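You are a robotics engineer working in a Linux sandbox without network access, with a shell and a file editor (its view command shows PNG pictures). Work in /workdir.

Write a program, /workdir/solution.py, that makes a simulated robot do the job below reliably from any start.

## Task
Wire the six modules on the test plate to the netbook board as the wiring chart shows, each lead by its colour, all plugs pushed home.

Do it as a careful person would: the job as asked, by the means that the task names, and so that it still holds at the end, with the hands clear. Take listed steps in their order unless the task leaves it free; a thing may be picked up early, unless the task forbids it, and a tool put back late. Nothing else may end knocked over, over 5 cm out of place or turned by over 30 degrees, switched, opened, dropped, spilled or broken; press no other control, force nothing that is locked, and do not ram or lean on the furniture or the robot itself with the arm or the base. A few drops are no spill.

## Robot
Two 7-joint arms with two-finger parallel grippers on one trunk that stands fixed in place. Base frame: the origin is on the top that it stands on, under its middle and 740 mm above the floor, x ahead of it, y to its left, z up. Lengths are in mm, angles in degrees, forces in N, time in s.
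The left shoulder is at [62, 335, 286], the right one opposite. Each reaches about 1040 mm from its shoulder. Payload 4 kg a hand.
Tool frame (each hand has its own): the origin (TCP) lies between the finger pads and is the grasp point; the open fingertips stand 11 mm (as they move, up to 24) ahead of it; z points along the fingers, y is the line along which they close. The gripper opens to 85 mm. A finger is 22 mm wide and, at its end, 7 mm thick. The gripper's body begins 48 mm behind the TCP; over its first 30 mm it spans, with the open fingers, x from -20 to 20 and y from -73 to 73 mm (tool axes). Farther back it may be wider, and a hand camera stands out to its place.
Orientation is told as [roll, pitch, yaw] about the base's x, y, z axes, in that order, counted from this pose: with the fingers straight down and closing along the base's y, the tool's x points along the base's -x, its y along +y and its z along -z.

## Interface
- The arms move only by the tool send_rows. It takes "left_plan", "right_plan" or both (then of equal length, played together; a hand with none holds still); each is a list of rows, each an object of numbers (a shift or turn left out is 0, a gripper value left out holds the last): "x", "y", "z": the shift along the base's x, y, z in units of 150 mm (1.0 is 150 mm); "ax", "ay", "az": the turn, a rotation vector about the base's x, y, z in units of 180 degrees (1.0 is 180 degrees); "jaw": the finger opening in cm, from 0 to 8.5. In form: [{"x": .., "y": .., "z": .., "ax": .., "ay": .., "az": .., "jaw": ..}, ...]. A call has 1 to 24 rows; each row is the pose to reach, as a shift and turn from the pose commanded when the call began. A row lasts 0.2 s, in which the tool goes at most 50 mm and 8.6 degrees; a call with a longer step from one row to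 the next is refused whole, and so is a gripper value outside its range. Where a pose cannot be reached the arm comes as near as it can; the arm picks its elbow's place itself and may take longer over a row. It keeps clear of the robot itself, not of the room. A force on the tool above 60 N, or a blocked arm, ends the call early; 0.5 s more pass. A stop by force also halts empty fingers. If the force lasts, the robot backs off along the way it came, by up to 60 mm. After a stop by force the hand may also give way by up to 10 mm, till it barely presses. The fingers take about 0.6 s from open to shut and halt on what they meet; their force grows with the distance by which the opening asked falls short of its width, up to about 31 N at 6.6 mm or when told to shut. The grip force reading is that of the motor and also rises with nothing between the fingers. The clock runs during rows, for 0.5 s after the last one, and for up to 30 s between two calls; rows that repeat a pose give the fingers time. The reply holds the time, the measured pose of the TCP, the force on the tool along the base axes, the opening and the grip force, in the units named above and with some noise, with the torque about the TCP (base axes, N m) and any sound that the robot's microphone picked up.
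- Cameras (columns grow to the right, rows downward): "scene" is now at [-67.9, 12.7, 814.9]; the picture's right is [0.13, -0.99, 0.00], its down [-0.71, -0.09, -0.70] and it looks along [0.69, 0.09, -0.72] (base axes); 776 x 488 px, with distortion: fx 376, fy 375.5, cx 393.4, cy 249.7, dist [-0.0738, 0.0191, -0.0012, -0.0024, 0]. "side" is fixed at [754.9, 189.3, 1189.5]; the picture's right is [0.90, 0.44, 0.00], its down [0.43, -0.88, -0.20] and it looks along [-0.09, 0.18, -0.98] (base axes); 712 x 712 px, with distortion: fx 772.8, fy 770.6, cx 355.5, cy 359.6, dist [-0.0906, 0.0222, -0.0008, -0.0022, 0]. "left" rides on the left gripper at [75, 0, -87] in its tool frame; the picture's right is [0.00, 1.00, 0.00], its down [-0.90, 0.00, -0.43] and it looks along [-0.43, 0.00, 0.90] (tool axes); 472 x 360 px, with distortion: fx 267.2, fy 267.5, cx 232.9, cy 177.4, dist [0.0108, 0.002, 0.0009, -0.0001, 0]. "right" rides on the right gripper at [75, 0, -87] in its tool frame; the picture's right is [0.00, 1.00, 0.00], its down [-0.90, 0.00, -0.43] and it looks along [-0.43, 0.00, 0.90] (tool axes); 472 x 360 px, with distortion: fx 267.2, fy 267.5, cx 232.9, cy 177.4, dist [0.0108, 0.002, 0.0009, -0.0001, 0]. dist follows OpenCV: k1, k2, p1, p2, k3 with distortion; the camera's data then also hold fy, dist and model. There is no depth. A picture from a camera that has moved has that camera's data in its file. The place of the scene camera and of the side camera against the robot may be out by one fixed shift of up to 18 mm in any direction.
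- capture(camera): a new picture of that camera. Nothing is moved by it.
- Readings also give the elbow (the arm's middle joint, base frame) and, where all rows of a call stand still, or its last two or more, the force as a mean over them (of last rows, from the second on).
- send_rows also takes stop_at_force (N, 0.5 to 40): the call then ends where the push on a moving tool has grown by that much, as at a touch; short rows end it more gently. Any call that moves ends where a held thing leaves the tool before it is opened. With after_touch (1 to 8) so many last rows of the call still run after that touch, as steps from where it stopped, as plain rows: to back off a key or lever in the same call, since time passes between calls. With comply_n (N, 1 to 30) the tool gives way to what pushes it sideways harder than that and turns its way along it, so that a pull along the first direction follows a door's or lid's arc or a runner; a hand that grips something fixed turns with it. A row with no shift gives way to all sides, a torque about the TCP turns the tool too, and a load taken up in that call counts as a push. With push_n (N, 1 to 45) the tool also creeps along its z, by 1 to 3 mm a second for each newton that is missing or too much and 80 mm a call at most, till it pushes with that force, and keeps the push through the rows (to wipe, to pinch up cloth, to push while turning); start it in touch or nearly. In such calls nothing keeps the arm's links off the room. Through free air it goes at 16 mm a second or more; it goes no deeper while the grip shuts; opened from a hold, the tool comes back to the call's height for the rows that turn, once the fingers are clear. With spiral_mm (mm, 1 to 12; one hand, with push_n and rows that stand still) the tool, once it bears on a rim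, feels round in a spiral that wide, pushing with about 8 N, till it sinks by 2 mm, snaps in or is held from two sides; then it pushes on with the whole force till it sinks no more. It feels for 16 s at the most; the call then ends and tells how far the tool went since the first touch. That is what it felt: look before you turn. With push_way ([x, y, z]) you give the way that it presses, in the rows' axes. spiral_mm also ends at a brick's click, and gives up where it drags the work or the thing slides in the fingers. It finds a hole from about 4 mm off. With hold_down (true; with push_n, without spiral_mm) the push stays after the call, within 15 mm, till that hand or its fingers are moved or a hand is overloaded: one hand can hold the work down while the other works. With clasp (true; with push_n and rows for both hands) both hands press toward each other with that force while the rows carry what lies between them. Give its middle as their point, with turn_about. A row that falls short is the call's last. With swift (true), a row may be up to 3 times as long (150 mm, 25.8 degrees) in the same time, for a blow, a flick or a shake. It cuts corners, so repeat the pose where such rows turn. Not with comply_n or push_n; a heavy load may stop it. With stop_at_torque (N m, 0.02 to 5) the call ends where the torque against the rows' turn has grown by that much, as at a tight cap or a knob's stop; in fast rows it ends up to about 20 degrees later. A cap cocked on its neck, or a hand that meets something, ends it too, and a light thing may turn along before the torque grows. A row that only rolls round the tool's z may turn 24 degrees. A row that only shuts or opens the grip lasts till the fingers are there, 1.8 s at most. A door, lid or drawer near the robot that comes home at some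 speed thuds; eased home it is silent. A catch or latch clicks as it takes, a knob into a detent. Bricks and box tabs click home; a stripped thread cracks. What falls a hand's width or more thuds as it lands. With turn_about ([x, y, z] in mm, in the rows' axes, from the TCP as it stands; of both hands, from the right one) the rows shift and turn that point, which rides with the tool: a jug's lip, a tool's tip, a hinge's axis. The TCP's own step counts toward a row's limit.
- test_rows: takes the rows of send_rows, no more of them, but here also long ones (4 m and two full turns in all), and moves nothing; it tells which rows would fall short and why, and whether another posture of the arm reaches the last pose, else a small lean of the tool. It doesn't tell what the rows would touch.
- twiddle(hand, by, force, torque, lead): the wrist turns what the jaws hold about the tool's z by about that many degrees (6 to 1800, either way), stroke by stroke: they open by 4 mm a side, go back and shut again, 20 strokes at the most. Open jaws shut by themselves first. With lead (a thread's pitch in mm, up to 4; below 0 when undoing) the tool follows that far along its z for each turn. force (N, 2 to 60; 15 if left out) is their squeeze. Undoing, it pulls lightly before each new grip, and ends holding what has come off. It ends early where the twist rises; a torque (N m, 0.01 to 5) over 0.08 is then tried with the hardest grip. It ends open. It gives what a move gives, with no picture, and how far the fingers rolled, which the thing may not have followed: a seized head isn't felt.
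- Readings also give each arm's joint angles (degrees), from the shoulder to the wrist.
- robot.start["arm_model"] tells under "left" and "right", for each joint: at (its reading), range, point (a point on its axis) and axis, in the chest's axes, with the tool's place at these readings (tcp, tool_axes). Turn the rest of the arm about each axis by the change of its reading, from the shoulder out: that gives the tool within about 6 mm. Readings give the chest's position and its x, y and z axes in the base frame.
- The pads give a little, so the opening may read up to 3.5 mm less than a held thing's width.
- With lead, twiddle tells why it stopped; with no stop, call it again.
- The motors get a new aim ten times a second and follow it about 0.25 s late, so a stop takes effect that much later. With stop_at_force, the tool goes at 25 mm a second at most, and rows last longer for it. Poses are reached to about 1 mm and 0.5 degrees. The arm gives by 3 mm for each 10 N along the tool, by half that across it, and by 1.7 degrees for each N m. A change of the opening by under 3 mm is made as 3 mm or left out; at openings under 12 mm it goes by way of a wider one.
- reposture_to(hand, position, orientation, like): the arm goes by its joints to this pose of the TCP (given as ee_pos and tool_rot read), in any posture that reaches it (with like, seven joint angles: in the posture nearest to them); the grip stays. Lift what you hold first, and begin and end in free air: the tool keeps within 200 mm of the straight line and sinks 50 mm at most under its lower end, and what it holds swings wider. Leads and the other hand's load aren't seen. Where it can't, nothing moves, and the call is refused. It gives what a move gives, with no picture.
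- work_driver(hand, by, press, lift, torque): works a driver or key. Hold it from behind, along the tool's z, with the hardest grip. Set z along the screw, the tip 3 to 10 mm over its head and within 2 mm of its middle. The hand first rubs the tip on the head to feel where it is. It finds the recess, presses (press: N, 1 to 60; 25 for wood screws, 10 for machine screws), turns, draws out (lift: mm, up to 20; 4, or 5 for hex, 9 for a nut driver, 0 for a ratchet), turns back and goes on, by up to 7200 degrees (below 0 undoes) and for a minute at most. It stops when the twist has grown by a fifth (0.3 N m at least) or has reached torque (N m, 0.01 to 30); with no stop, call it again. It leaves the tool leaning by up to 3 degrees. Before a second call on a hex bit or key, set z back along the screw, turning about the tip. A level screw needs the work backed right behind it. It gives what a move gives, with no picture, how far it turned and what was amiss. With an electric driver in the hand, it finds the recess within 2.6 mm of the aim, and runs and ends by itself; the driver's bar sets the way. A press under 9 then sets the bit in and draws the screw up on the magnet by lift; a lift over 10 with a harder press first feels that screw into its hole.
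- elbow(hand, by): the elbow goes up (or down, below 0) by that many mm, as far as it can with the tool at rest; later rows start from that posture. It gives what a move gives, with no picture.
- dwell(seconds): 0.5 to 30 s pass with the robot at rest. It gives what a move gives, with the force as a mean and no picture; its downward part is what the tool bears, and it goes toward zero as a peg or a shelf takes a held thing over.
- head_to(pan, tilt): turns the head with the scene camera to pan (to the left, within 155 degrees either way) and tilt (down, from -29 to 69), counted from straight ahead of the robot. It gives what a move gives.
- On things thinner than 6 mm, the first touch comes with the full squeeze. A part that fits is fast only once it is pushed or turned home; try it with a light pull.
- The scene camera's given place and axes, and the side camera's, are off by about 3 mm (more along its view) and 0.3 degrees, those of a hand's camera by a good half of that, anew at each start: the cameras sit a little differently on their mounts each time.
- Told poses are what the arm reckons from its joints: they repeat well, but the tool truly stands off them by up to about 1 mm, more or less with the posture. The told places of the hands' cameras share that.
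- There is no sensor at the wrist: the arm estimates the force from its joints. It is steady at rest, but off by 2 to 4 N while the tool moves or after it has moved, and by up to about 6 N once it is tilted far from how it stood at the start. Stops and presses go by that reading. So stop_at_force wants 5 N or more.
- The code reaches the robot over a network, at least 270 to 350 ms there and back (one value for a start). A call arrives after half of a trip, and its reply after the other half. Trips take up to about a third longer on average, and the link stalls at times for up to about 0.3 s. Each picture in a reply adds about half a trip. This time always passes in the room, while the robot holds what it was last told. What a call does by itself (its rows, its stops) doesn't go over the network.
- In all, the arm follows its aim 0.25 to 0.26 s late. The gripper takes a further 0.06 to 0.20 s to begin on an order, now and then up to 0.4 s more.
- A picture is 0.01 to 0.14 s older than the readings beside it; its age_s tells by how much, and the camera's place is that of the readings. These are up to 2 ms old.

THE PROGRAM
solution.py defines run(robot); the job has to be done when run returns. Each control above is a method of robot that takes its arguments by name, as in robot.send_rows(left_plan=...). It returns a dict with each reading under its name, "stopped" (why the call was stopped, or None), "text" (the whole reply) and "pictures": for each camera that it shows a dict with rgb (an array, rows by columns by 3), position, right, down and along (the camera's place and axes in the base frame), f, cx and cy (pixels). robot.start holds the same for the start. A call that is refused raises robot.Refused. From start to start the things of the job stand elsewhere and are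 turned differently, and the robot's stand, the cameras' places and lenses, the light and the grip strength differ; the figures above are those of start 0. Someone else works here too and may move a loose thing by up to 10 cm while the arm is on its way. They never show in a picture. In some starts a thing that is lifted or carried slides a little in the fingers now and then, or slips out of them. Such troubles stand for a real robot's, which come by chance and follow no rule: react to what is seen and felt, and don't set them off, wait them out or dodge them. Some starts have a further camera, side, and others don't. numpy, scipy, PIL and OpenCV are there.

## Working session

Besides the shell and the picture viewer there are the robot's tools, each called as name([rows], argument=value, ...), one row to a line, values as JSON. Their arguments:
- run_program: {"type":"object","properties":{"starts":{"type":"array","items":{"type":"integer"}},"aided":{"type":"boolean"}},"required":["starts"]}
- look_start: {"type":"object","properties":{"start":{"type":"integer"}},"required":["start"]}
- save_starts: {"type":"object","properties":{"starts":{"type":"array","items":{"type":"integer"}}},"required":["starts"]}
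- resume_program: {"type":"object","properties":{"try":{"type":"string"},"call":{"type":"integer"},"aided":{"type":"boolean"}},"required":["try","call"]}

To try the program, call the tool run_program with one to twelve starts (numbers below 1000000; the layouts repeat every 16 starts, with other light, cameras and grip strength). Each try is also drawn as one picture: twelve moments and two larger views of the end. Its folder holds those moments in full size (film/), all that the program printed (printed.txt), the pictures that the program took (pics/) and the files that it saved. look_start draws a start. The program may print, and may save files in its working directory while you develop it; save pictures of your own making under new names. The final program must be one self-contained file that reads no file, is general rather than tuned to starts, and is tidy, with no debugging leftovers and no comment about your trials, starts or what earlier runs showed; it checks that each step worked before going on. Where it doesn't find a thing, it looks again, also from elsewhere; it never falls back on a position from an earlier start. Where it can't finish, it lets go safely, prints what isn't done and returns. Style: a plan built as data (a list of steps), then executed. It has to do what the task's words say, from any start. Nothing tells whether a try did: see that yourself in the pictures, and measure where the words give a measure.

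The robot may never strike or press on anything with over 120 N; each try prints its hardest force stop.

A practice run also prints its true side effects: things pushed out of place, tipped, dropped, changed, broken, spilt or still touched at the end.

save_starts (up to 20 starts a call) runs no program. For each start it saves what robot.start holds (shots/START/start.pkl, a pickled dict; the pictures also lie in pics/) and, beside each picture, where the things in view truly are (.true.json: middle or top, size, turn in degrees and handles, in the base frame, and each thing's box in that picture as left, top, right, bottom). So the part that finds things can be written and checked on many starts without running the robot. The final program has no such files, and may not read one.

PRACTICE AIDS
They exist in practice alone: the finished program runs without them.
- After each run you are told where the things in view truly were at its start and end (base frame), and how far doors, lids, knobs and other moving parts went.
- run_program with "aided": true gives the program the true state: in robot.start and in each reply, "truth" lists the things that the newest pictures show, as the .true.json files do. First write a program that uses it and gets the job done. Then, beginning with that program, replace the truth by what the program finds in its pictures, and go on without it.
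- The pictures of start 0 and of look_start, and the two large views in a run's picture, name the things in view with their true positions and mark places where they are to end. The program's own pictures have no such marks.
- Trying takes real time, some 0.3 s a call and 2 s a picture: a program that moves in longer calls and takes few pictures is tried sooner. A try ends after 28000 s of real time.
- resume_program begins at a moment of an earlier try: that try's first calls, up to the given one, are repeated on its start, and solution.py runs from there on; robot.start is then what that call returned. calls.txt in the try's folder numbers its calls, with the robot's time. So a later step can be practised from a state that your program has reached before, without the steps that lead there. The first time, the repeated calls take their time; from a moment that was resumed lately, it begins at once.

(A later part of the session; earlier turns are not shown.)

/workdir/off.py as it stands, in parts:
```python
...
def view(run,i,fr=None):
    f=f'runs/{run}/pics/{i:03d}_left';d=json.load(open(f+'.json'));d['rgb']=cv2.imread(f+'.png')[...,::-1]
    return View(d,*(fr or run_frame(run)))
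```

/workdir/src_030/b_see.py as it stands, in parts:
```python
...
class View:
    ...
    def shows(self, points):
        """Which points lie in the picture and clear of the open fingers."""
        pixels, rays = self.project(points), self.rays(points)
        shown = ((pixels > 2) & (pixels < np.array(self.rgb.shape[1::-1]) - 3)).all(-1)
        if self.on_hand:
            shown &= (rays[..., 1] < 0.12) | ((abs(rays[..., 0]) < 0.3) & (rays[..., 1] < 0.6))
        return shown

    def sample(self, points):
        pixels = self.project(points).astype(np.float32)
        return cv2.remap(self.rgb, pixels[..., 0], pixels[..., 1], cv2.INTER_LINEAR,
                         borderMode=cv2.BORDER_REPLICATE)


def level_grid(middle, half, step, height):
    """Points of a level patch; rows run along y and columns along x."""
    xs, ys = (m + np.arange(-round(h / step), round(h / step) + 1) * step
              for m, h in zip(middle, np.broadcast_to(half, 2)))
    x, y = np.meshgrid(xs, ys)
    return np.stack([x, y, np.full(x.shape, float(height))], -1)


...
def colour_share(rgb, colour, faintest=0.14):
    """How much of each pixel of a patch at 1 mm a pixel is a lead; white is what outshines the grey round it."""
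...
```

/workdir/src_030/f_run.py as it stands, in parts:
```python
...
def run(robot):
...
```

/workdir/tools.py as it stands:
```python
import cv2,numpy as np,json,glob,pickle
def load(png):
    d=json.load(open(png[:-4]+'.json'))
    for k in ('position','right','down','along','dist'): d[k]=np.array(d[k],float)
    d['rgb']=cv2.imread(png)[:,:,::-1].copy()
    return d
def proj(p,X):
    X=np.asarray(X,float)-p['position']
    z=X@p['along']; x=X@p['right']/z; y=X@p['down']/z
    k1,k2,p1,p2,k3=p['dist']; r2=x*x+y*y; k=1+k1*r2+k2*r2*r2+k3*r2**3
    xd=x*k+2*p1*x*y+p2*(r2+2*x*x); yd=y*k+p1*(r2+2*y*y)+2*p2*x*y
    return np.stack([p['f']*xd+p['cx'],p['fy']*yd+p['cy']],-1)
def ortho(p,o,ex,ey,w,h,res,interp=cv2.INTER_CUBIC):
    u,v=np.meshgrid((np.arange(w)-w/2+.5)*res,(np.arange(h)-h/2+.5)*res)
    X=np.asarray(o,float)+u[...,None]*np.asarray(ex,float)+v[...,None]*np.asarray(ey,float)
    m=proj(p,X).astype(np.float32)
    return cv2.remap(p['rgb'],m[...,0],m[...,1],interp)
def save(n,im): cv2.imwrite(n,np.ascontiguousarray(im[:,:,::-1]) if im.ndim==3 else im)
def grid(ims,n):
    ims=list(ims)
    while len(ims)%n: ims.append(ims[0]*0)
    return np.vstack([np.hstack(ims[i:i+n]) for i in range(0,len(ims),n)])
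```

```bash
cd /workdir && cat src/d_job.py src/f_run.py; cat dev.py e4.py off.py
```

```text
# ---------------------------------------------------------------- choosing how

Grip = namedtuple("Grip", "pose jaw slant middle width tip")    # middle, tip: the plug's, in the tool's frame
Entry = namedtuple("Entry", "socket heading")
Lay = namedtuple("Lay", "entry trail overshoot")
FINGER_LOW = 1.2                                                # how far the fingers stay off the bench
BEND_RADIUS = 15
SLANTS = (32, 38, 44, 50)                                       # of the fingers against a plug that is to go in
STEEP_SLANTS = (65, 90, 115)                                    # against one that is only to be laid elsewhere
TRAIL_LENGTH = 195                                              # how far from its socket a trailed plug comes to lie
LAY_PATH = ((180, 182), (172, 155), (145, 110), (100, 75), (0, 52))     # the held tip: out from the socket, and up


def plug_axis(slant):
    """A held plug's axis in the tool's frame; it slants from the fingers toward the camera."""
    return turn("y", slant) @ UP


def grip_for(plug, kind, slant, skew=0, play=14):
    """The grip that has the fingers' lower corners beside a plug, turned off its line by skew."""
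    width = SHAPES[kind].thick if abs(plug.roll) > 45 else SHAPES[kind].wide
    square = Pose(None, plug.heading + 180, slant + plug.pitch - 90)
    corner = plug.middle + (9.5 - 22 * np.sin(np.radians(slant))) * plug.axes[:, 0]
    corner[2] = max(FINGER_LOW, corner[2] - 6)
    square = Pose.putting([-11, 0, 24], corner, *square[1:])
    middle = (plug.middle - square.place) @ square.axes
    return Grip(Pose.putting(middle, plug.middle, square.heading + skew, square.lean), width + play + abs(skew) / 2.5,
                slant, middle, width, middle + plug_axis(slant) * (BODY / 2 + SHAPES[kind].tip))


def cable_needed(socket, grip, pose):
    """How much cable it takes from a seated plug to the held one, with the bends at both ends."""
    back = -pose.axes @ plug_axis(grip.slant)
    chord = pose.at(grip.middle) + back * (BODY / 2 + RELIEF) - mouth(socket) * [1, 1, 0] - UP * (SEATED + BODY / 2 + RELIEF)
    bends = np.arccos(np.array([UP, -back]) @ chord / norm(chord))
    return norm(chord) + BEND_RADIUS * (bends - np.sin(bends)).sum()


def lying(place, heading, kind):
    return Plug(place * [1, 1, 0] + UP * SHAPES[kind].thick / 2, heading, 0, 0)


def best(options):
    """The cheapest of some pairs of cost and choice; the choice is None if no cost is finite."""
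    return min([(np.inf, None), *options], key=lambda option: option[0])


def chosen(options):
    cost, choice = best(options)
    if cost == np.inf:
        raise Trouble("the hand has no room")
    return choice


class Planner:
    """Weighs grips, ways into a socket and places for the free end against the room as it is."""

    def __init__(self, arm, room, colour):
        self.arm, self.room, self.colour = arm, room, colour
        self.kind = SOCKETS[room.wiring[colour][0]].kind
        self.hard, self.cables, self.loose = room.hard(), room.cables(), room.loose(but=colour)

    def upright(self, grip, tip, heading):
        """The pose that has the held plug upright with its tip at a place."""
        return self.arm.unwound(Pose.putting(grip.tip, tip, heading, grip.slant))

    def cost(self, poses, jaw, hard):
        """Infinite for poses out of reach or in touch with something hard; else more, the tighter they are."""
        postures = [self.arm.posture(pose) for pose in poses]
        reach = min(posture.margin for posture in postures)
        if reach < 5:
            return np.inf
        gap = min(min(clearance(pose, jaw, hard), self.room.room_for(pose, jaw, posture, self.arm.shoulder) - 8)
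                  for pose, posture in zip(poses, postures))
        brush = max(10 - min(clearance(pose, jaw, self.cables) for pose in poses), 0)
        return np.inf if gap < 1 else max(25 - reach, 0) / 10 + max(8 - gap, 0) / 3 + brush / 10

    def grip(self, plug, slant, hard):
        options = []
        for skew in (0, 10, -10, 20, -20, 30, -30):
            for play in (14, 9, 6):
                grip = grip_for(plug, self.kind, slant, skew, play)
                grip = grip._replace(pose=self.arm.unwound(grip.pose))
                crowding = sum(max(1 - clearance(grip.pose, jaw, self.loose), 0) for jaw in (grip.jaw, grip.width))
                cost = self.cost([grip.pose, grip.pose.shifted(UP * 60)], grip.jaw, hard) + 2 * crowding
                options.append((cost + (skew / 14) ** 2 + (14 - play) ** 2 / 25, grip))
                if cost < 1 or self.arm.posture(grip.pose).margin < 5:
                    break
            if best(options)[0] < 0.5:
                break
        cost, grip = best(options)
        return cost + self.room.ill_luck(plug.middle), grip

    def first(self, plug):
        """The best grip on a plug of a lead that lies loose."""
        return best((cost + (slant - SLANTS[0]) / 10 + 8 * (slant in STEEP_SLANTS), grip)
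                    for slant in SLANTS + STEEP_SLANTS for cost, grip in [self.grip(plug, slant, self.hard)])

    def aside(self, grip):
        """The path that lays a hanging lead out on the bare bench, with the held plug where it is easily gripped."""
        options = []
        for x, y, heading in product(range(-340, 341, 40), range(-140, 261, 40), range(0, 360, 30)):
            plug = lying(np.array([x, y, 0]), heading, self.kind)
            course = plug.middle - np.outer(np.arange(-20, 260, 20), way(heading))
            if not self.room.free(course).all():
                continue
            easy = grip_for(plug, self.kind, SLANTS[0])
            cost = self.cost([self.arm.unwound(easy.pose)], easy.jaw, self.hard) + self.room.ill_luck(plug.middle)
            cost += max(25 - self.room.gap_at(course[:4], self.colour), 0) / 2 + max(15 - self.room.gap_at(course, self.colour), 0) / 8
            down = self.arm.unwound(Pose.putting(grip.middle, plug.middle + UP * 2, heading + 180, grip.slant - 90))
            path = [down.shifted(UP * up - back * way(heading)) for back, up in ((250, 275), (130, 140), (30, 15), (0, 0))]
            path[0] = path[0]._replace(lean=min(down.lean / 2, 0))
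            if cost < np.inf:
                options.append((cost + self.cost(path, grip.width + 14, self.hard) + norm(plug.middle - self.arm.pose.place) / 300, path))
        return chosen(options)

    def entries(self, socket, grip, hard):
        """The headings with which a held plug can go into a socket, with their costs."""
        headings = range(0, 360, 15)
        if self.kind == "flat":
            headings = (90, 270) if grip.width == SHAPES["flat"].wide else (0, 180)
        hard = hard[norm(hard[:, :2] - mouth(socket)[:2]) > 14]
        for heading in headings:
            poses = [self.upright(grip, mouth(socket) + UP * height, heading) for height in (-SHAPES[self.kind].tip, 50)]
            yield self.cost(poses, grip.width + 10, hard), Entry(socket, heading)

    def second(self, plug, first, socket):
        """The best grip on a plug that trails from a first socket, together with the way into its own."""
        options, hard = [], np.vstack([self.hard, seated_plug(first)])
        for slant in SLANTS[1:]:
            grip_cost, grip = self.grip(plug, slant, hard)
            if grip_cost < np.inf:
                grip_cost += max(8 - clearance(grip.pose, grip.jaw, balls_at(trailing(first, plug.middle), 2)), 0) / 6
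                cost, entry = best(
                    (cost + abs(self.upright(grip, mouth(socket), entry.heading).heading - grip.pose.heading) / 200, entry)
                    for cost, entry in self.entries(socket, grip, hard))
                options.append((grip_cost + cost + (slant - SLANTS[1]) / 20, (grip, entry)))
        return best(options)

    def lay_path(self, grip, lay):
        foot = mouth(lay.entry.socket) * [1, 1, 0]
        return [self.upright(grip, foot + way(lay.trail) * (out - lay.overshoot) + UP * up, lay.entry.heading)
                for out, up in LAY_PATH]

    def lay(self, grip):
        """Which socket to fill first, and where to trail the other end so that it can be picked up."""
        options, pair = [], self.room.wiring[self.colour]
        tall = np.vstack([self.cables, self.hard[self.hard[:, 2] > 45], [(1e3, 0, 0, 0)]])
        for first, second in (pair, pair[::-1]):
            entries = [option for option in self.entries(first, grip, self.hard) if option[0] < np.inf]
            foot = mouth(first) * [1, 1, 0]
            for trail in range(0, 360, 5):
                course = foot + np.outer(np.arange(20, 150, 10), way(trail))
                crossing = max(25 - norm(tall[:, None, :2] - course[:, :2]).min(), 0) / 8
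                space = self.room.gap_at(foot + np.outer(TRAIL_LENGTH + np.arange(-26, 27, 13), way(trail)), self.colour)
                lays = []
                for (cost, entry), overshoot in product(entries if space > 2 else [], (30, 0)):
                    twist = abs(wrap(trail - entry.heading)) / (40 if self.kind == "flat" else 60)
                    if twist <= 1:
                        lay = Lay(entry, trail, overshoot)
                        cost += self.cost(self.lay_path(grip, lay)[::2], grip.width, self.hard)
                        lays.append((cost + crossing + twist ** 2 / 2 + max(22 - space, 0) / 4 + (overshoot == 0), lay))
                cost, lay = best(lays)
                if cost < np.inf:
                    options.append((cost, (lay, lying(foot + way(trail) * TRAIL_LENGTH, trail, self.kind), first, second)))
        return best((cost + self.second(*rest)[0], lay) for cost, (lay, *rest) in options)


# ---------------------------------------------------------------- the plan

Step = namedtuple("Step", "words action arguments tries")
ROUNDS = 3

PREPARATION = [
    Step("find the plate", Job.find_plate, (), 4),
    Step("read the chart", Job.read_chart, (), 4),
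    Step("measure the sockets", Job.calibrate, (), 4),
    Step("look the bench over", Job.survey_bench, (), 3),
]


def wiring_plan(wiring):
    """Flat plugs go first, as they leave the hand the least choice, and sockets are filled from the front to the back."""
    def rank(colour):
        module, board = (SOCKETS[name] for name in wiring[colour])
        return board.kind != "flat", board.y, module.y

    plan = []
    for colour in sorted(wiring, key=rank):
        plan.append(Step(f"plug one end of the {colour} lead in", Job.first_end, (colour,), 6))
        plan.append(Step(f"plug the other end of the {colour} lead in", Job.second_end, (colour,), 6))
    return plan + [Step("look the plugs over", Job.inspect, (), 3)]


def execute(job, step):
    """Carries a step out, and lets go and tries again where it fails; gives whether it is done."""
    job.room.failures.clear()
    for job.attempt in range(step.tries):
        try:
            step.action(job, *step.arguments)
            return True
        except (Trouble, job.robot.Refused) as trouble:
            print(f"{step.words}: {trouble}")
            job.recover()
    return False


def run(robot):
    job = Job(robot)
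    for step in PREPARATION:
        if not execute(job, step):
            print(f"Not done: could not {step.words}; nothing is wired.")
            return
    for _ in range(ROUNDS):
        for step in wiring_plan(job.room.wiring):
            execute(job, step)
        if job.room.seated == set(SOCKETS):
            break
    job.recover()
    for colour, pair in job.room.wiring.items():
        for socket in set(pair) - job.room.seated:
            print(f"Not done: the {colour} lead is not in {socket}.")


# ---------------- dev hooks
import pickle
VERB=[1];np.set_printoptions(suppress=True)
_go=Arm.go
def go(self,*a,**k):
    try: _go(self,*a,**k)
    finally:
        r=self.reply;p=self.actual;el=self.frame.inside(r['left_elbow'],np.eye(3))[0]
        ex=[l for l in r['text'].split('\n') if not l.startswith(('left_','right_','clock','chest','head ','left joints','right joints'))]
        odd=[l for l in ex if l.strip() and 'snap' not in l]
        (VERB[0] or odd) and print(f"t={r['clock']} {p.place.round(1)} h{p.heading:.0f} l{p.lean:.0f} e{(p.place-self.pose.place).round(1)} f{self.force.round(0)} g{self.gap} q567{np.round(r['left_joint angles'][4:]).astype(int)} sw{self.chain.swing(self.angles):.0f}",r['stopped'] or '',*ex)
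Arm.go=go
def note(self,tag,col,grip,cam='left'):
    try: d=self.robot.capture(camera=cam)
    except self.robot.Refused: return
    place,axes=self.arm.frame.inside(*self.arm.told())
    for t in d.get('truth',[]):
        if t['name']==col+' plug':
            c=(self.arm.frame.inside(t['centre'],np.eye(3))[0]-place)@axes
            e=(c-grip.middle)@turn('y',grip.slant)-UP*SHAPES[self.kind(col)].tip/2
            if norm(e)<30: print('   NOTE',tag,e.round(1),'tilt',t['tilt'],'yaw',round(t['yaw']-45))
Job.note=note
def setup(robot):
    J=Job(robot);J.find_plate();J.read_chart();print(J.room.chart,J.room.wiring);J.calibrate()
    print('FRAME',J.arm.frame.origin.round(2),Rotation.from_matrix(J.arm.frame.axes).as_euler('xyz',degrees=True).round(2),J.arm.mount.round(2))
    return J
_tidy=Arm.tidy
def tidy(self,**k):
    a=self.reply;_tidy(self,**k);b=self.reply
    if a is not b and VERB[0]: print('TIDY',a['clock'],b['clock'],np.round(a['left_joint angles']),np.round(b['left_joint angles']),np.round(self.told()[0]-self.aim[0],1))
Arm.tidy=tidy
def quick(robot):
    J=Job(robot);arm=J.arm;arm.use_frame(Frame((624.49,394.13,-.2),turn('z',45.06)));arm.mount=np.array([-0.63,0.21,0.72,-0.26,0.02,0])
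    J.room.chart=np.array([-13,207,1.25]);J.room.wiring={'red': ('CHARGER', 'B'), 'orange': ('DRIVE', 'F'), 'yellow': ('FAN', 'A'), 'green': ('SPEAKER', 'E'), 'blue': ('TOUCHPAD', 'C'), 'white': ('CAMERA','D')}
    arm.go(arm.pose.shifted(UP * max(320 - arm.pose.place[2], 0)));arm.go(arm.unwound(Pose(np.array([-30, 20, 320]), 270, -10)));J.recentre()
    return J
def truth(J,col,S,tag,cam='side'):
    d=J.robot.capture(camera=cam);o=[]
    for t in d.get('truth',[]):
        if t['name']==col+' plug':
            c=J.arm.frame.inside(t['centre'],np.eye(3))[0]
            o.append((c[2],f"{c.round()} r{norm((c-S)[:2]):.0f} b{bearing(c-S)%360:.0f} yaw{t['yaw']-45:.0f} tilt{t['tilt']}"))
    print(tag,d.get('taken'),min(o)[1] if o else None)
def resumed(robot,frame=((624.42,394.02,-.31),45.02),mount=(-0.22,0.02,0.99,-0.27,-0.07,0.02),chart=(-13,207,1.25)):
    if 'arm_model' not in robot.start: robot.start['arm_model']=MODEL;robot.start['chest position']=CHEST
    J=Job(robot);arm=J.arm;arm.use_frame(Frame(frame[0],turn('z',frame[1])));arm.mount=np.array(mount);arm.jaw=min(85,arm.gap) if robot.start['left_grasp_force']<10 else 0
    J.room.chart=np.array(chart);J.room.wiring={'red': ('CHARGER', 'B'), 'orange': ('DRIVE', 'F'), 'yellow': ('FAN', 'A'), 'green': ('SPEAKER', 'E'), 'blue': ('TOUCHPAD', 'C'), 'white': ('CAMERA','D')}
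    return J
MODEL={'left': {'at': [-31.05, 22.71, 11.12, 82.15, -4.42, 75.54, -137.55], 'range': [[-175.0, 175.0], [-126.0, 126.0], [-175.0, 175.0], [2.0, 145.0], [-175.0, 175.0], [-117.0, 117.0], [-175.0, 175.0]], 'point': [[60.0, 330.0, -128.3], [57.2, 334.6, 0.0], [123.5, 382.0, 194.1], [197.3, 419.1, 387.7], [350.5, 550.5, 335.3], [426.3, 619.6, 308.8], [426.5, 619.5, 141.4]], 'axis': [[0.0, 0.0, -1.0], [-0.5158, 0.8567, 0.0], [0.3308, 0.1992, 0.9225], [-0.6586, 0.7488, 0.0745], [0.7147, 0.6534, -0.2493], [-0.6748, 0.738, -0.0002], [0.0004, 0.0001, -1.0]], 'slides': [False, False, False, False, False, False, False], 'tcp': [426.6, 619.5, -0.7], 'tool_axes': [[-1.0, 0.0003, -0.0004], [0.0003, 1.0, 0.0001], [0.0004, 0.0001, -1.0]]}, 'right': {'at': [-29.7, 26.95, -42.91, 91.34, 19.24, 69.3, 162.94], 'range': [[-175.0, 175.0], [-126.0, 126.0], [-175.0, 175.0], [2.0, 145.0], [-175.0, 175.0], [-117.0, 117.0], [-175.0, 175.0]], 'point': [[60.0, -330.0, -128.3], [57.3, -334.7, 0.0], [137.0, -387.4, 187.6], [218.8, -428.7, 377.1], [404.3, -365.8, 305.5], [499.0, -336.7, 268.2], [499.1, -336.5, 100.7]], 'axis': [[0.0, 0.0, 1.0], [0.4954, 0.8686, 0.0], [-0.3936, 0.2245, -0.8914], [-0.1643, 0.9369, 0.3085], [-0.895, -0.2731, 0.3527], [-0.2918, 0.9565, 0.0003], [-0.0006, -0.0005, 1.0]], 'slides': [False, False, False, False, False, False, False], 'tcp': [499.1, -336.4, -41.3], 'tool_axes': [[-1.0, 0.0016, -0.0006], [0.0016, 1.0, 0.0005], [0.0006, 0.0005, -1.0]]}}
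CHEST=[-0.4, 0.4, 285.9]
import sys,traceback
real_run=run
_execute=execute
def execute(job,step):
    print('==',step.words.replace('plug ','').replace(' of the','').replace(' lead in',''),job.arm.reply['clock']);ok=_execute(job,step);JOB[0]=job
    if step.action is Job.calibrate: J=job;print(J.room.chart);print('FRAME',J.arm.frame.origin.round(2),Rotation.from_matrix(J.arm.frame.axes).as_euler('xyz',degrees=True).round(2),J.arm.mount.round(2))
    return ok
JOB=[None];TROUBLES=[]
_recover=Job.recover
def recover(self):
    e=sys.exc_info()[1]
    if e: TROUBLES.append(f"{self.arm.reply['clock']:.0f}:{str(e)[:40]}");print('TROUBLE',self.arm.reply['clock'],' < '.join(x.name for x in traceback.extract_tb(e.__traceback__)[::-1][:6]),self.arm.pose.place.round(),round(self.arm.pose.heading),round(self.arm.pose.lean),'gap',self.arm.gap)
    _recover(self)
Job.recover=recover
def run(robot):
    out=sys.stdout;sys.stdout=open('log.txt','w',buffering=1)
    try: main(robot);res='END '+(str(len(JOB[0].room.seated)) if JOB[0] else '')+' '+' | '.join(TROUBLES)
    except Exception as e:
        traceback.print_exc(file=sys.stdout);res=repr(e)+' '+' < '.join(x.name for x in traceback.extract_tb(e.__traceback__)[::-1][:5])
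    sys.stdout=out;print(res[:300])
def main(robot):
    VERB[0]=0;real_run(robot)
# offline loader: views of a run in that run's frame
import glob,json,re,cv2,numpy as np
from lib import *
np.set_printoptions(suppress=True)
def run_frame(run):
    l=[x for x in open(f'runs/{run}/log.txt') if x.startswith('FRAME')][0]
    v=[float(x) for x in re.findall(r'-?\d+\.?\d*',l)]
    return Frame(v[:3],Rotation.from_euler('xyz',v[3:6],degrees=True).as_matrix()),np.array(v[6:12])
def view(run,i,fr=None):
    f=f'runs/{run}/pics/{i:03d}_left';d=json.load(open(f+'.json'));d['rgb']=cv2.imread(f+'.png')[...,::-1]
    return View(d,*(fr or run_frame(run)))
```

```bash
cd /workdir && cat sh.py at.py t1.py | head -120; ls runs | tail -14; ls runs/030_start106 runs/030_start106/pics | head -30; grep -n "" runs/030_start106/log.txt | head -80
```

```text
import sys
from tools import *
# sh.py run cols scale ids...   (ids: number, or a-b, or 'all')
run=glob.glob(f'runs/{sys.argv[1]}*')[0];n=int(sys.argv[2]);sc=float(sys.argv[3])
fs=sorted(glob.glob(run+'/pics/*.png'),key=lambda f:int(f.split('/')[-1].split('_')[0]));sel=[]
for a in sys.argv[4:]:
    lo,hi=(a.split('-')+[a])[:2]
    sel+=[f for f in fs if int(lo)<=int(f.split('/')[-1].split('_')[0])<=int(hi)]
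ims=[]
for f in sel:
    im=cv2.imread(f);w,h=int(472*sc),int(360*sc);k=min(w/im.shape[1],h/im.shape[0])
    im=cv2.resize(im,None,fx=k,fy=k,interpolation=cv2.INTER_CUBIC if k>1 else cv2.INTER_AREA);o=np.zeros((h,w,3),np.uint8);o[:im.shape[0],:im.shape[1]]=im[:h,:w]
    cv2.putText(o,f.split('/')[-1][:-4],(4,16),0,.55,(255,0,255),2);ims.append(o)
cv2.imwrite('v/a.png',grid(ims,n));print(len(ims))
import sys
from tools import *
# at.py cols scale RUN:t0:t1 ... -> v/a.png (pictures taken between robot times)
def pics(run,t0,t1):
    d=glob.glob(f'runs/{run}*')[0];ts=[float(l.split()[1]) for l in open(d+'/calls.txt') if 'capture' in l]
    fs=sorted(glob.glob(d+'/pics/*.png'),key=lambda f:int(f.split('/')[-1].split('_')[0]));fs=[f for f in fs if '/000_' not in f]
    return [(t,f) for t,f in zip(ts,fs) if t0<=t<=t1]
if __name__=='__main__':
    n,sc=int(sys.argv[1]),float(sys.argv[2]);ims=[]
    for a in sys.argv[3:]:
        run,t0,t1=a.split(':')
        for t,f in pics(run,float(t0),float(t1)):
            im=cv2.resize(cv2.imread(f),(int(472*sc),int(360*sc)),interpolation=cv2.INTER_AREA if sc<1 else cv2.INTER_CUBIC)
            cv2.putText(im,f"{run.split('start')[-1]} t{t:.0f} #{f.split('/')[-1][:-9]}",(4,14),0,.5,(255,0,255),2);ims.append(im)
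    cv2.imwrite('v/a.png',grid(ims,n));print(len(ims))
from lib import *
import pickle,time,tools
S=.5**.5
for s in range(16):
    st=pickle.load(open(f'shots/{s}/start.pkl','rb'))
    t=time.time();v=View(st['pictures']['scene'],Frame(),on_hand=False)
    print(s,find_board(v,(550,0),(550,900)),round(time.time()-t,1))
028_start2
029_start2
030_start100
030_start103
030_start104
030_start105
030_start106
030_start107
030_start108
030_start109
030_start110
030_start96
030_start98
030_start99
runs/030_start106:
calls.txt
film
film.png
log.txt
pics
printed.txt
solution.py

runs/030_start106/pics:
000_left.json
000_left.png
000_right.json
000_right.png
000_scene.json
000_scene.png
000_side.json
000_side.png
004_left.json
004_left.png
006_left.json
006_left.png
010_left.json
010_left.png
013_left.json
013_left.png
015_left.json
015_left.png
018_left.json
018_left.png
1:== find the plate 0.0
2:== read the chart 6.2
3:== measure the sockets 19.6
4:[-71.5  195.    -0.75]
5:FRAME [624.97 394.41  -0.92] [ 0.06 -0.   45.  ] [-1.39 -0.2   0.41 -0.22 -0.04  0.28]
6:== look the bench over 46.3
7:== one end orange 55.7
8:   fit orange [-250.3  141.3    4.8] [92.4  3.5 -2.4] 0.04
9:   grip skew -10 slant 32
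10:plug one end of the orange lead in: the arm fell short
11:TROUBLE 85.6 halt < go < go < settle < grasp < first_end [-253.  124.   25.] 262 -59 gap 35.3
12:   fit orange [-236.4 -113.     5.6] [-86.9   1.4   1. ] 0.022
13:   grip skew 0 slant 50
14:   NOTE picked [ 1.2  0.1 -0.1] tilt 90 yaw 3
15:    Lay(entry=Entry(socket='DRIVE', heading=270), trail=235, overshoot=30)
16:   NOTE hover [ 0.6 -0.4 -0. ] tilt 1 yaw -181
17:   push -3.0/1 -0.8/2 0.8/3 1.2/7 1.3/10 3.4/8 4.2/11 5.1/14 5.1/15 8.2/13 [ 0. -1. 13.] [99.6  0.1] True True
18:== the other end orange 178.8
19:   fit orange [  15.  -167.9    5.2] [-138.2    6.7    2.2] 0.041
20:   laid r 188.0 skew 10 slant 44 Entry(socket='F', heading=270)
21:   NOTE picked [ 1.6 -0.   3.1] tilt 90 yaw -218
22:   NOTE hover [ 1.8 -0.6  2.7] tilt 1 yaw 1
23:   push -3.6/0 -1.5/1 -0.0/3 0.3/5 1.9/6 2.3/8 3.8/8 5.8/9 [ 0. -3.  9.] [ 31.7 -58.4] True True
24:== one end blue 253.3
25:   fit blue [ 225.4 -110.7    5.3] [-89.1   4.4   2.7] 0.054
26:   grip skew 10 slant 38
27:   NOTE picked [ 1.6 -0.2  2.4] tilt 90 yaw 12
28:    Lay(entry=Entry(socket='C', heading=270), trail=235, overshoot=30)
29:   NOTE hover [ 1.5 -0.5  2.4] tilt 1 yaw -181
30:   push -4.1/1 -1.7/1 -0.4/4 0.5/7 0.9/10 1.9/12 2.2/16 5.4/14 7.3/15 [-1. -0. 15.] [-32.2  -1.1] True True
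31:== the other end blue 331.8
32:   fit blue [-113.6 -165.4    6.2] [-142.5    4.7    1. ] 0.056
33:   laid r 184.0 skew 0 slant 44 Entry(socket='TOUCHPAD', heading=270)
34:   NOTE picked [1.5 0.1 0.6] tilt 90 yaw 127
35:   NOTE hover [ 1.1 -0.7  0.8] tilt 1 yaw -1
36:   push -3.2/0 -1.0/1 0.2/3 0.7/7 0.7/11 3.3/9 4.0/13 4.1/14 7.3/16 8.6/18 [-2.  2. 18.] [-100.5  -72.6] True True
37:== one end white 409.1
38:   fit white [ 263.4 -147.8    5.6] [-89.    6.3   5.4] 0.111
39:   grip skew 20 slant 32
40:   NOTE picked [0.8 0.6 2.5] tilt 90 yaw 20
41:    None
42:   aside Pose(place=array([ 243.31773379, -140.        ,   25.2465914 ]), heading=180, lean=-58)
43:plug one end of the white lead in: the lead had to be laid elsewhere first
44:TROUBLE 473.3 first_end < execute [ 243. -140.   75.] 180 -58 gap 30.8
45:plug one end of the white lead in: the plug is not where it was seen
46:TROUBLE 509.4 measure < first_end < execute [ 198. -159.   76.] 183 -58 gap 85.0
47:plug one end of the white lead in: the plug is not where it was seen
48:TROUBLE 537.2 measure < first_end < execute [ 180. -188.   76.] 181 -58 gap 85.0
49:plug one end of the white lead in: no plug of the lead is seen where it can be gripped
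50:TROUBLE 609.4 first_end < execute [ 57.  24. 200.] 225 -20 gap 85.0
51:plug one end of the white lead in: the plug is not where it was seen
52:TROUBLE 658.4 measure < first_end < execute [-149. -177.   77.] 199 -46 gap 85.0
53:plug one end of the white lead in: no plug of the lead is seen where it can be gripped
54:TROUBLE 718.5 first_end < execute [ 27.  61. 200.] 225 -20 gap 85.0
55:== the other end white 723.6
56:plug the other end of the white lead in: the plug is not where it was seen
57:TROUBLE 741.6 measure < first_end < second_end < execute [ 202. -180.   68.] 181 -58 gap 85.0
58:plug the other end of the white lead in: the plug is not where it was seen
59:TROUBLE 770.9 measure < first_end < second_end < execute [ 199. -160.   76.] 184 -58 gap 85.0
60:plug the other end of the white lead in: the plug is not where it was seen
61:TROUBLE 808.5 measure < first_end < second_end < execute [-217.  -32.  107.] 87 -25 gap 85.0
62:plug the other end of the white lead in: the plug is not where it was seen
63:TROUBLE 851.5 measure < first_end < second_end < execute [-191.  -38.  107.] 103 -25 gap 85.0
64:plug the other end of the white lead in: the plug is not where it was seen
65:TROUBLE 910.0 measure < first_end < second_end < execute [-151. -176.   77.] 199 -46 gap 85.0
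66:plug the other end of the white lead in: no plug of the lead is seen where it can be gripped
67:TROUBLE 970.7 first_end < second_end < execute [ 27.  61. 200.] 225 -20 gap 85.0
68:== one end green 975.9
69:   fit green [-298.2  -14.2    5.7] [-88.7   1.3   6. ] 0.123
70:   grip skew -10 slant 65
71:   NOTE picked [1.4 0.7 0.2] tilt 90 yaw -9
72:    None
73:   aside Pose(place=array([-300.        ,   89.38777606,   29.60018777]), heading=270, lean=-25)
74:plug one end of the green lead in: the lead had to be laid elsewhere first
75:TROUBLE 1062.4 first_end < execute [-300.   89.   80.] 270 -25 gap 24.8
76:   fit green [-299.7   99.     9.1] [90.5 17.  -1.4] 0.09
77:   grip skew 0 slant 32
78:   NOTE picked [0.7 0.4 0.6] tilt 76 yaw -179
79:    Lay(entry=Entry(socket='SPEAKER', heading=240), trail=215, overshoot=30)
80:   NOTE hover [ 0.5 -0.4  0.4] tilt 3 yaw -210
```

```bash
cd /workdir && ls runs/030_start106/pics | sed 's/^[0-9]*_//' | sort | uniq -c; cat runs/030_start106/pics/307_left.json | head -c 1200; echo; sed -n 80,200p runs/030_start106/log.txt | grep -v NOTE | cut -c1-170; cat runs/030_start106/printed.txt | tail -30 | cut -c1-300; cat tools.py
```

```text
    137 left.json
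    137 left.png
      1 right.json
      1 right.png
      1 scene.json
      1 scene.png
      1 side.json
      1 side.png
{"position": [834.5, 407.6, 168.7], "right": [0.7403, -0.6723, -0.0042], "down": [-0.5685, -0.6227, -0.5376], "along": [0.3588, 0.4005, -0.8432], "f": 267.2, "cx": 232.9, "cy": 177.4, "fy": 267.5, "dist": [0.0108, 0.002, 0.0009, -0.0001, 0], "model": "radial", "age_s": 0.032}
   push -3.6/-1 -0.6/-1 1.1/-1 3.3/1 4.2/3 6.0/5 7.6/5 8.0/10 8.5/12 9.3/16 11.5/16 12.9/19 [-0.  0. 19.] [-100.6   -1.3] True True
== the other end green 1148.3
   fit green [-255.6 -117.5    6.5] [-157.2    5.9    3.7] 0.126
   laid r 195.0 skew 0 slant 44 Entry(socket='E', heading=60)
   push -3.7/-1 -1.3/-1 1.3/-1 2.8/3 3.8/5 6.8/4 7.3/6 8.1/8 8.8/10 9.7/13 11.1/14 11.5/17 11.8/21 [-1. -1. 21.] [-31.7 -57.6] True True
== one end red 1229.0
   fit red [326.6 -19.6   6.4] [-72.6   4.4   8.3] 0.071
   grip skew 10 slant 38
    Lay(entry=Entry(socket='CHARGER', heading=30), trail=30, overshoot=30)
   push -3.2/-1 -0.9/-0 1.1/-0 2.8/3 4.0/4 4.5/7 6.0/8 8.5/10 [-1.  2. 10.] [100.6 -71.9] True True
== the other end red 1316.5
   fit red [267.6  30.6   7.1] [24.3 -1.5 -0.8] 0.061
   laid r 197.0 skew 0 slant 44 Entry(socket='B', heading=225)
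   push -3.6/2 -1.0/4 1.6/4 3.0/6 4.3/7 5.2/9 6.3/11 7.4/13 10.3/12 [ 1.  1. 12.] [31.1 57.2] True True
== one end yellow 1389.1
   fit yellow [-219.9  142.6    7.1] [97.1 -1.8 -1.6] 0.061
   grip skew 0 slant 38
    Lay(entry=Entry(socket='FAN', heading=300), trail=320, overshoot=30)
   push -2.8/-1 -0.7/-1 1.8/-1 3.7/1 4.2/2 5.6/5 6.3/6 8.2/7 10.2/7 [-1.  1.  7.] [100.1  71.3] True True
== the other end yellow 1467.9
   fit yellow [235.6 -69.8   7.2] [-34.9  -1.2   2.4] 0.06
   laid r 196.0 skew 0 slant 44 Entry(socket='A', heading=240)
   push -3.4/0 -1.0/1 1.3/-1 3.2/2 4.3/4 5.2/7 5.7/8 6.7/13 9.2/12 [-1. -1. 12.] [-32.7  57.1] True True
== look the plugs over 1530.2
== one end orange 1533.5
== the other end orange 1533.5
== one end blue 1533.5
== the other end blue 1533.5
== one end white 1533.5
   fit white [ 262.3 -140.     9.9] [ 1.  15.9 -1.2] 0.107
   grip skew 0 slant 32
    Lay(entry=Entry(socket='CAMERA', heading=270), trail=230, overshoot=30)
   push -3.2/1 -0.4/0 1.4/2 2.4/5 3.1/8 3.9/12 4.8/14 4.9/17 8.4/15 [ 1. -2. 15.] [-99.9  71.9] True True
== the other end white 1605.2
plug the other end of the white lead in: the plug is not where it was seen
TROUBLE 1624.2 measure < second_end < execute [-196.  -32.   94.] 29 -25 gap 85.0
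   fit white [-199.1  -74.     8.5] [-150.3    3.4    1.9] 0.074
   laid r 176.0 skew -10 slant 50 Entry(socket='D', heading=270)
   push -3.3/3 -0.4/3 0.7/4 0.7/7 0.7/11 0.7/14 0.6/17 [-1.  1. 17.] [32.6 -0.1] False False
   push 0.7/7 0.7/10 0.7/14 [-0.  2. 14.] [32.5 -0. ] False False
   push 0.8/7 0.9/12 0.8/15 [-1.  2. 15.] [35.5 -1.8] False False
   push 4.8/11 4.8/15 6.9/16 8.0/20 8.0/22 9.4/24 [-2.  0. 24.] [31.7  1.4] True True
== one end green 1748.6
== the other end green 1748.6
== one end red 1748.6
== the other end red 1748.6
== one end yellow 1748.6
== the other end yellow 1748.6
== look the plugs over 1748.6
END 12 86:the arm fell short | 473:the lead had to be laid elsewhere first | 509:the plug is not where it was seen | 537:the plug is not where it was seen | 609:no plug of the lead is seen where it can | 658:the plug is not where it was seen | 718:no plug of the lead is seen where it can | 742:the p
import cv2,numpy as np,json,glob,pickle
def load(png):
    d=json.load(open(png[:-4]+'.json'))
    for k in ('position','right','down','along','dist'): d[k]=np.array(d[k],float)
    d['rgb']=cv2.imread(png)[:,:,::-1].copy()
    return d
def proj(p,X):
    X=np.asarray(X,float)-p['position']
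    z=X@p['along']; x=X@p['right']/z; y=X@p['down']/z
    k1,k2,p1,p2,k3=p['dist']; r2=x*x+y*y; k=1+k1*r2+k2*r2*r2+k3*r2**3
    xd=x*k+2*p1*x*y+p2*(r2+2*x*x); yd=y*k+p1*(r2+2*y*y)+2*p2*x*y
    return np.stack([p['f']*xd+p['cx'],p['fy']*yd+p['cy']],-1)
def ortho(p,o,ex,ey,w,h,res,interp=cv2.INTER_CUBIC):
    u,v=np.meshgrid((np.arange(w)-w/2+.5)*res,(np.arange(h)-h/2+.5)*res)
    X=np.asarray(o,float)+u[...,None]*np.asarray(ex,float)+v[...,None]*np.asarray(ey,float)
    m=proj(p,X).astype(np.float32)
    return cv2.remap(p['rgb'],m[...,0],m[...,1],interp)
def save(n,im): cv2.imwrite(n,np.ascontiguousarray(im[:,:,::-1]) if im.ndim==3 else im)
def grid(ims,n):
    ims=list(ims)
    while len(ims)%n: ims.append(ims[0]*0)
    return np.vstack([np.hstack(ims[i:i+n]) for i in range(0,len(ims),n)])
```

```bash
cd /workdir && cat > w1.py <<'E'
from off import *
import sys,tools
def tile(run,i,mid,half,h,col='white',sc=2):
    v=view(run,i);g=level_grid(mid,half,1,h);rgb=v.sample(g);sh=v.shows(g)
    s=colour_share(rgb,col)
    a=np.clip(rgb,0,255).astype(np.uint8)[...,::-1];b=np.repeat((s*255).astype(np.uint8)[...,None],3,-1);b[~sh]=(90,0,0)
    im=np.vstack([a[::-1],b[::-1]]);im=cv2.resize(im,(260,520),interpolation=cv2.INTER_CUBIC)
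    cv2.putText(im,f'{run[-3:]}#{i}',(4,16),0,.5,(255,0,255),2);return im
if __name__=='__main__':
  ims=[tile('030_start106',i,(262,-140),50,8) for i in (307,309,323,325)]
  ims+=[tile('030_start109',i,(-150,-150),130,8) for i in (283,285)]
  ims+=[tile('030_start100',i,(-150,-100),130,8) for i in (340,342)]
  ims+=[tile('030_start96',i,(-200,100),130,8) for i in (279,)]
  cv2.imwrite('v/a.png',tools.grid(ims,5))
E
python3 w1.py; for s in 96 100 103 109; do echo == $s; grep -n -A14 "other end white" runs/030_start$s/log.txt | grep -v -e NOTE -e push | cut -c1-150 | head -12; done
```

```text
== 96
40:== the other end white 406.3
41-   lay anew
42-t=446.1 [-99.8  90.1 104.1] h270 l32 e[ 0.2 -0.6  0.4] f[-0.  2. -0.] g16.6 q567[-76  54 -40] sw21  heard: pop
43-    Lay(entry=Entry(socket='CAMERA', heading=90), trail=115, overshoot=30)
46-plug the other end of the white lead in: the free end had to be laid out anew
47-TROUBLE 483.1 second_end < execute [-100.   15.  119.] 90 32 gap 26.9
48-   fit white [-146.6  157.3    7.8] [105.2   6.6   0.7] 0.065
49-   laid r 97.0 skew 10 slant 50 Entry(socket='D', heading=270)
53-== one end green 551.1
54-   fit green [-240.3  219.7    6.2] [76.8  5.  -1.8] 0.104
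== 100
40:== the other end white 441.7
41-   lay anew
42-t=474.7 [-100.1   90.8  103.8] h270 l32 e[-0.1  0.1  0.1] f[-1. -1.  0.] g17.3 q567[-69  41 -46] sw7  heard: pop
43-    Lay(entry=Entry(socket='CAMERA', heading=90), trail=110, overshoot=30)
47-plug the other end of the white lead in: the free end had to be laid out anew
48-TROUBLE 529.1 second_end < execute [-100.   14.  116.] 90 32 gap 26.7
49-plug the other end of the white lead in: the plug is not where it was seen
50-TROUBLE 550.3 measure < second_end < execute [-112.  169.  102.] 300 -25 gap 85.3
51-   fit white [-151.4  154.6    7. ] [110.2   3.3  -2.1] 0.096
52-   laid r 97.0 skew 10 slant 50 Entry(socket='D', heading=270)
== 103
41:== the other end white 465.4
42-   lay anew
43-t=496.3 [ 32.   18.7 103.6] h270 l32 e[ 0.  -0.  -0.1] f[ 0. -1. -2.] g16.8 q567[-71  61 -61] sw25  heard: pop
44-    Lay(entry=Entry(socket='D', heading=270), trail=235, overshoot=30)
47-plug the other end of the white lead in: the free end had to be laid out anew
48-TROUBLE 540.7 second_end < execute [ 31.  58. 117.] 270 33 gap 26.9
49-plug the other end of the white lead in: the plug is not where it was seen
50-TROUBLE 563.6 measure < second_end < execute [ -63. -138.   86.] 61 -25 gap 85.0
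51-   fit white [ -58.1 -161.8    7. ] [-142.5    3.3   -0.6] 0.11
52-   laid r 185.0 skew 0 slant 44 Entry(socket='CAMERA', heading=270)
== 109
40:== the other end white 429.3
41-plug the other end of the white lead in: the plug is not where it was seen
42-TROUBLE 446.1 measure < second_end < execute [ -67. -120.   94.] 63 -25 gap 85.1
43-   fit white [ -55.6 -166.9    4.9] [-140.5    1.3    1.2] 0.05
44-   laid r 188.0 skew 0 slant 44 Entry(socket='CAMERA', heading=270)
48-== one end green 539.5
49-   fit green [-319.   220.     5.7] [92.6 -1.2 -3.4] 0.106
50-   grip skew 0 slant 38
52-    Lay(entry=Entry(socket='SPEAKER', heading=225), trail=220, overshoot=30)
```

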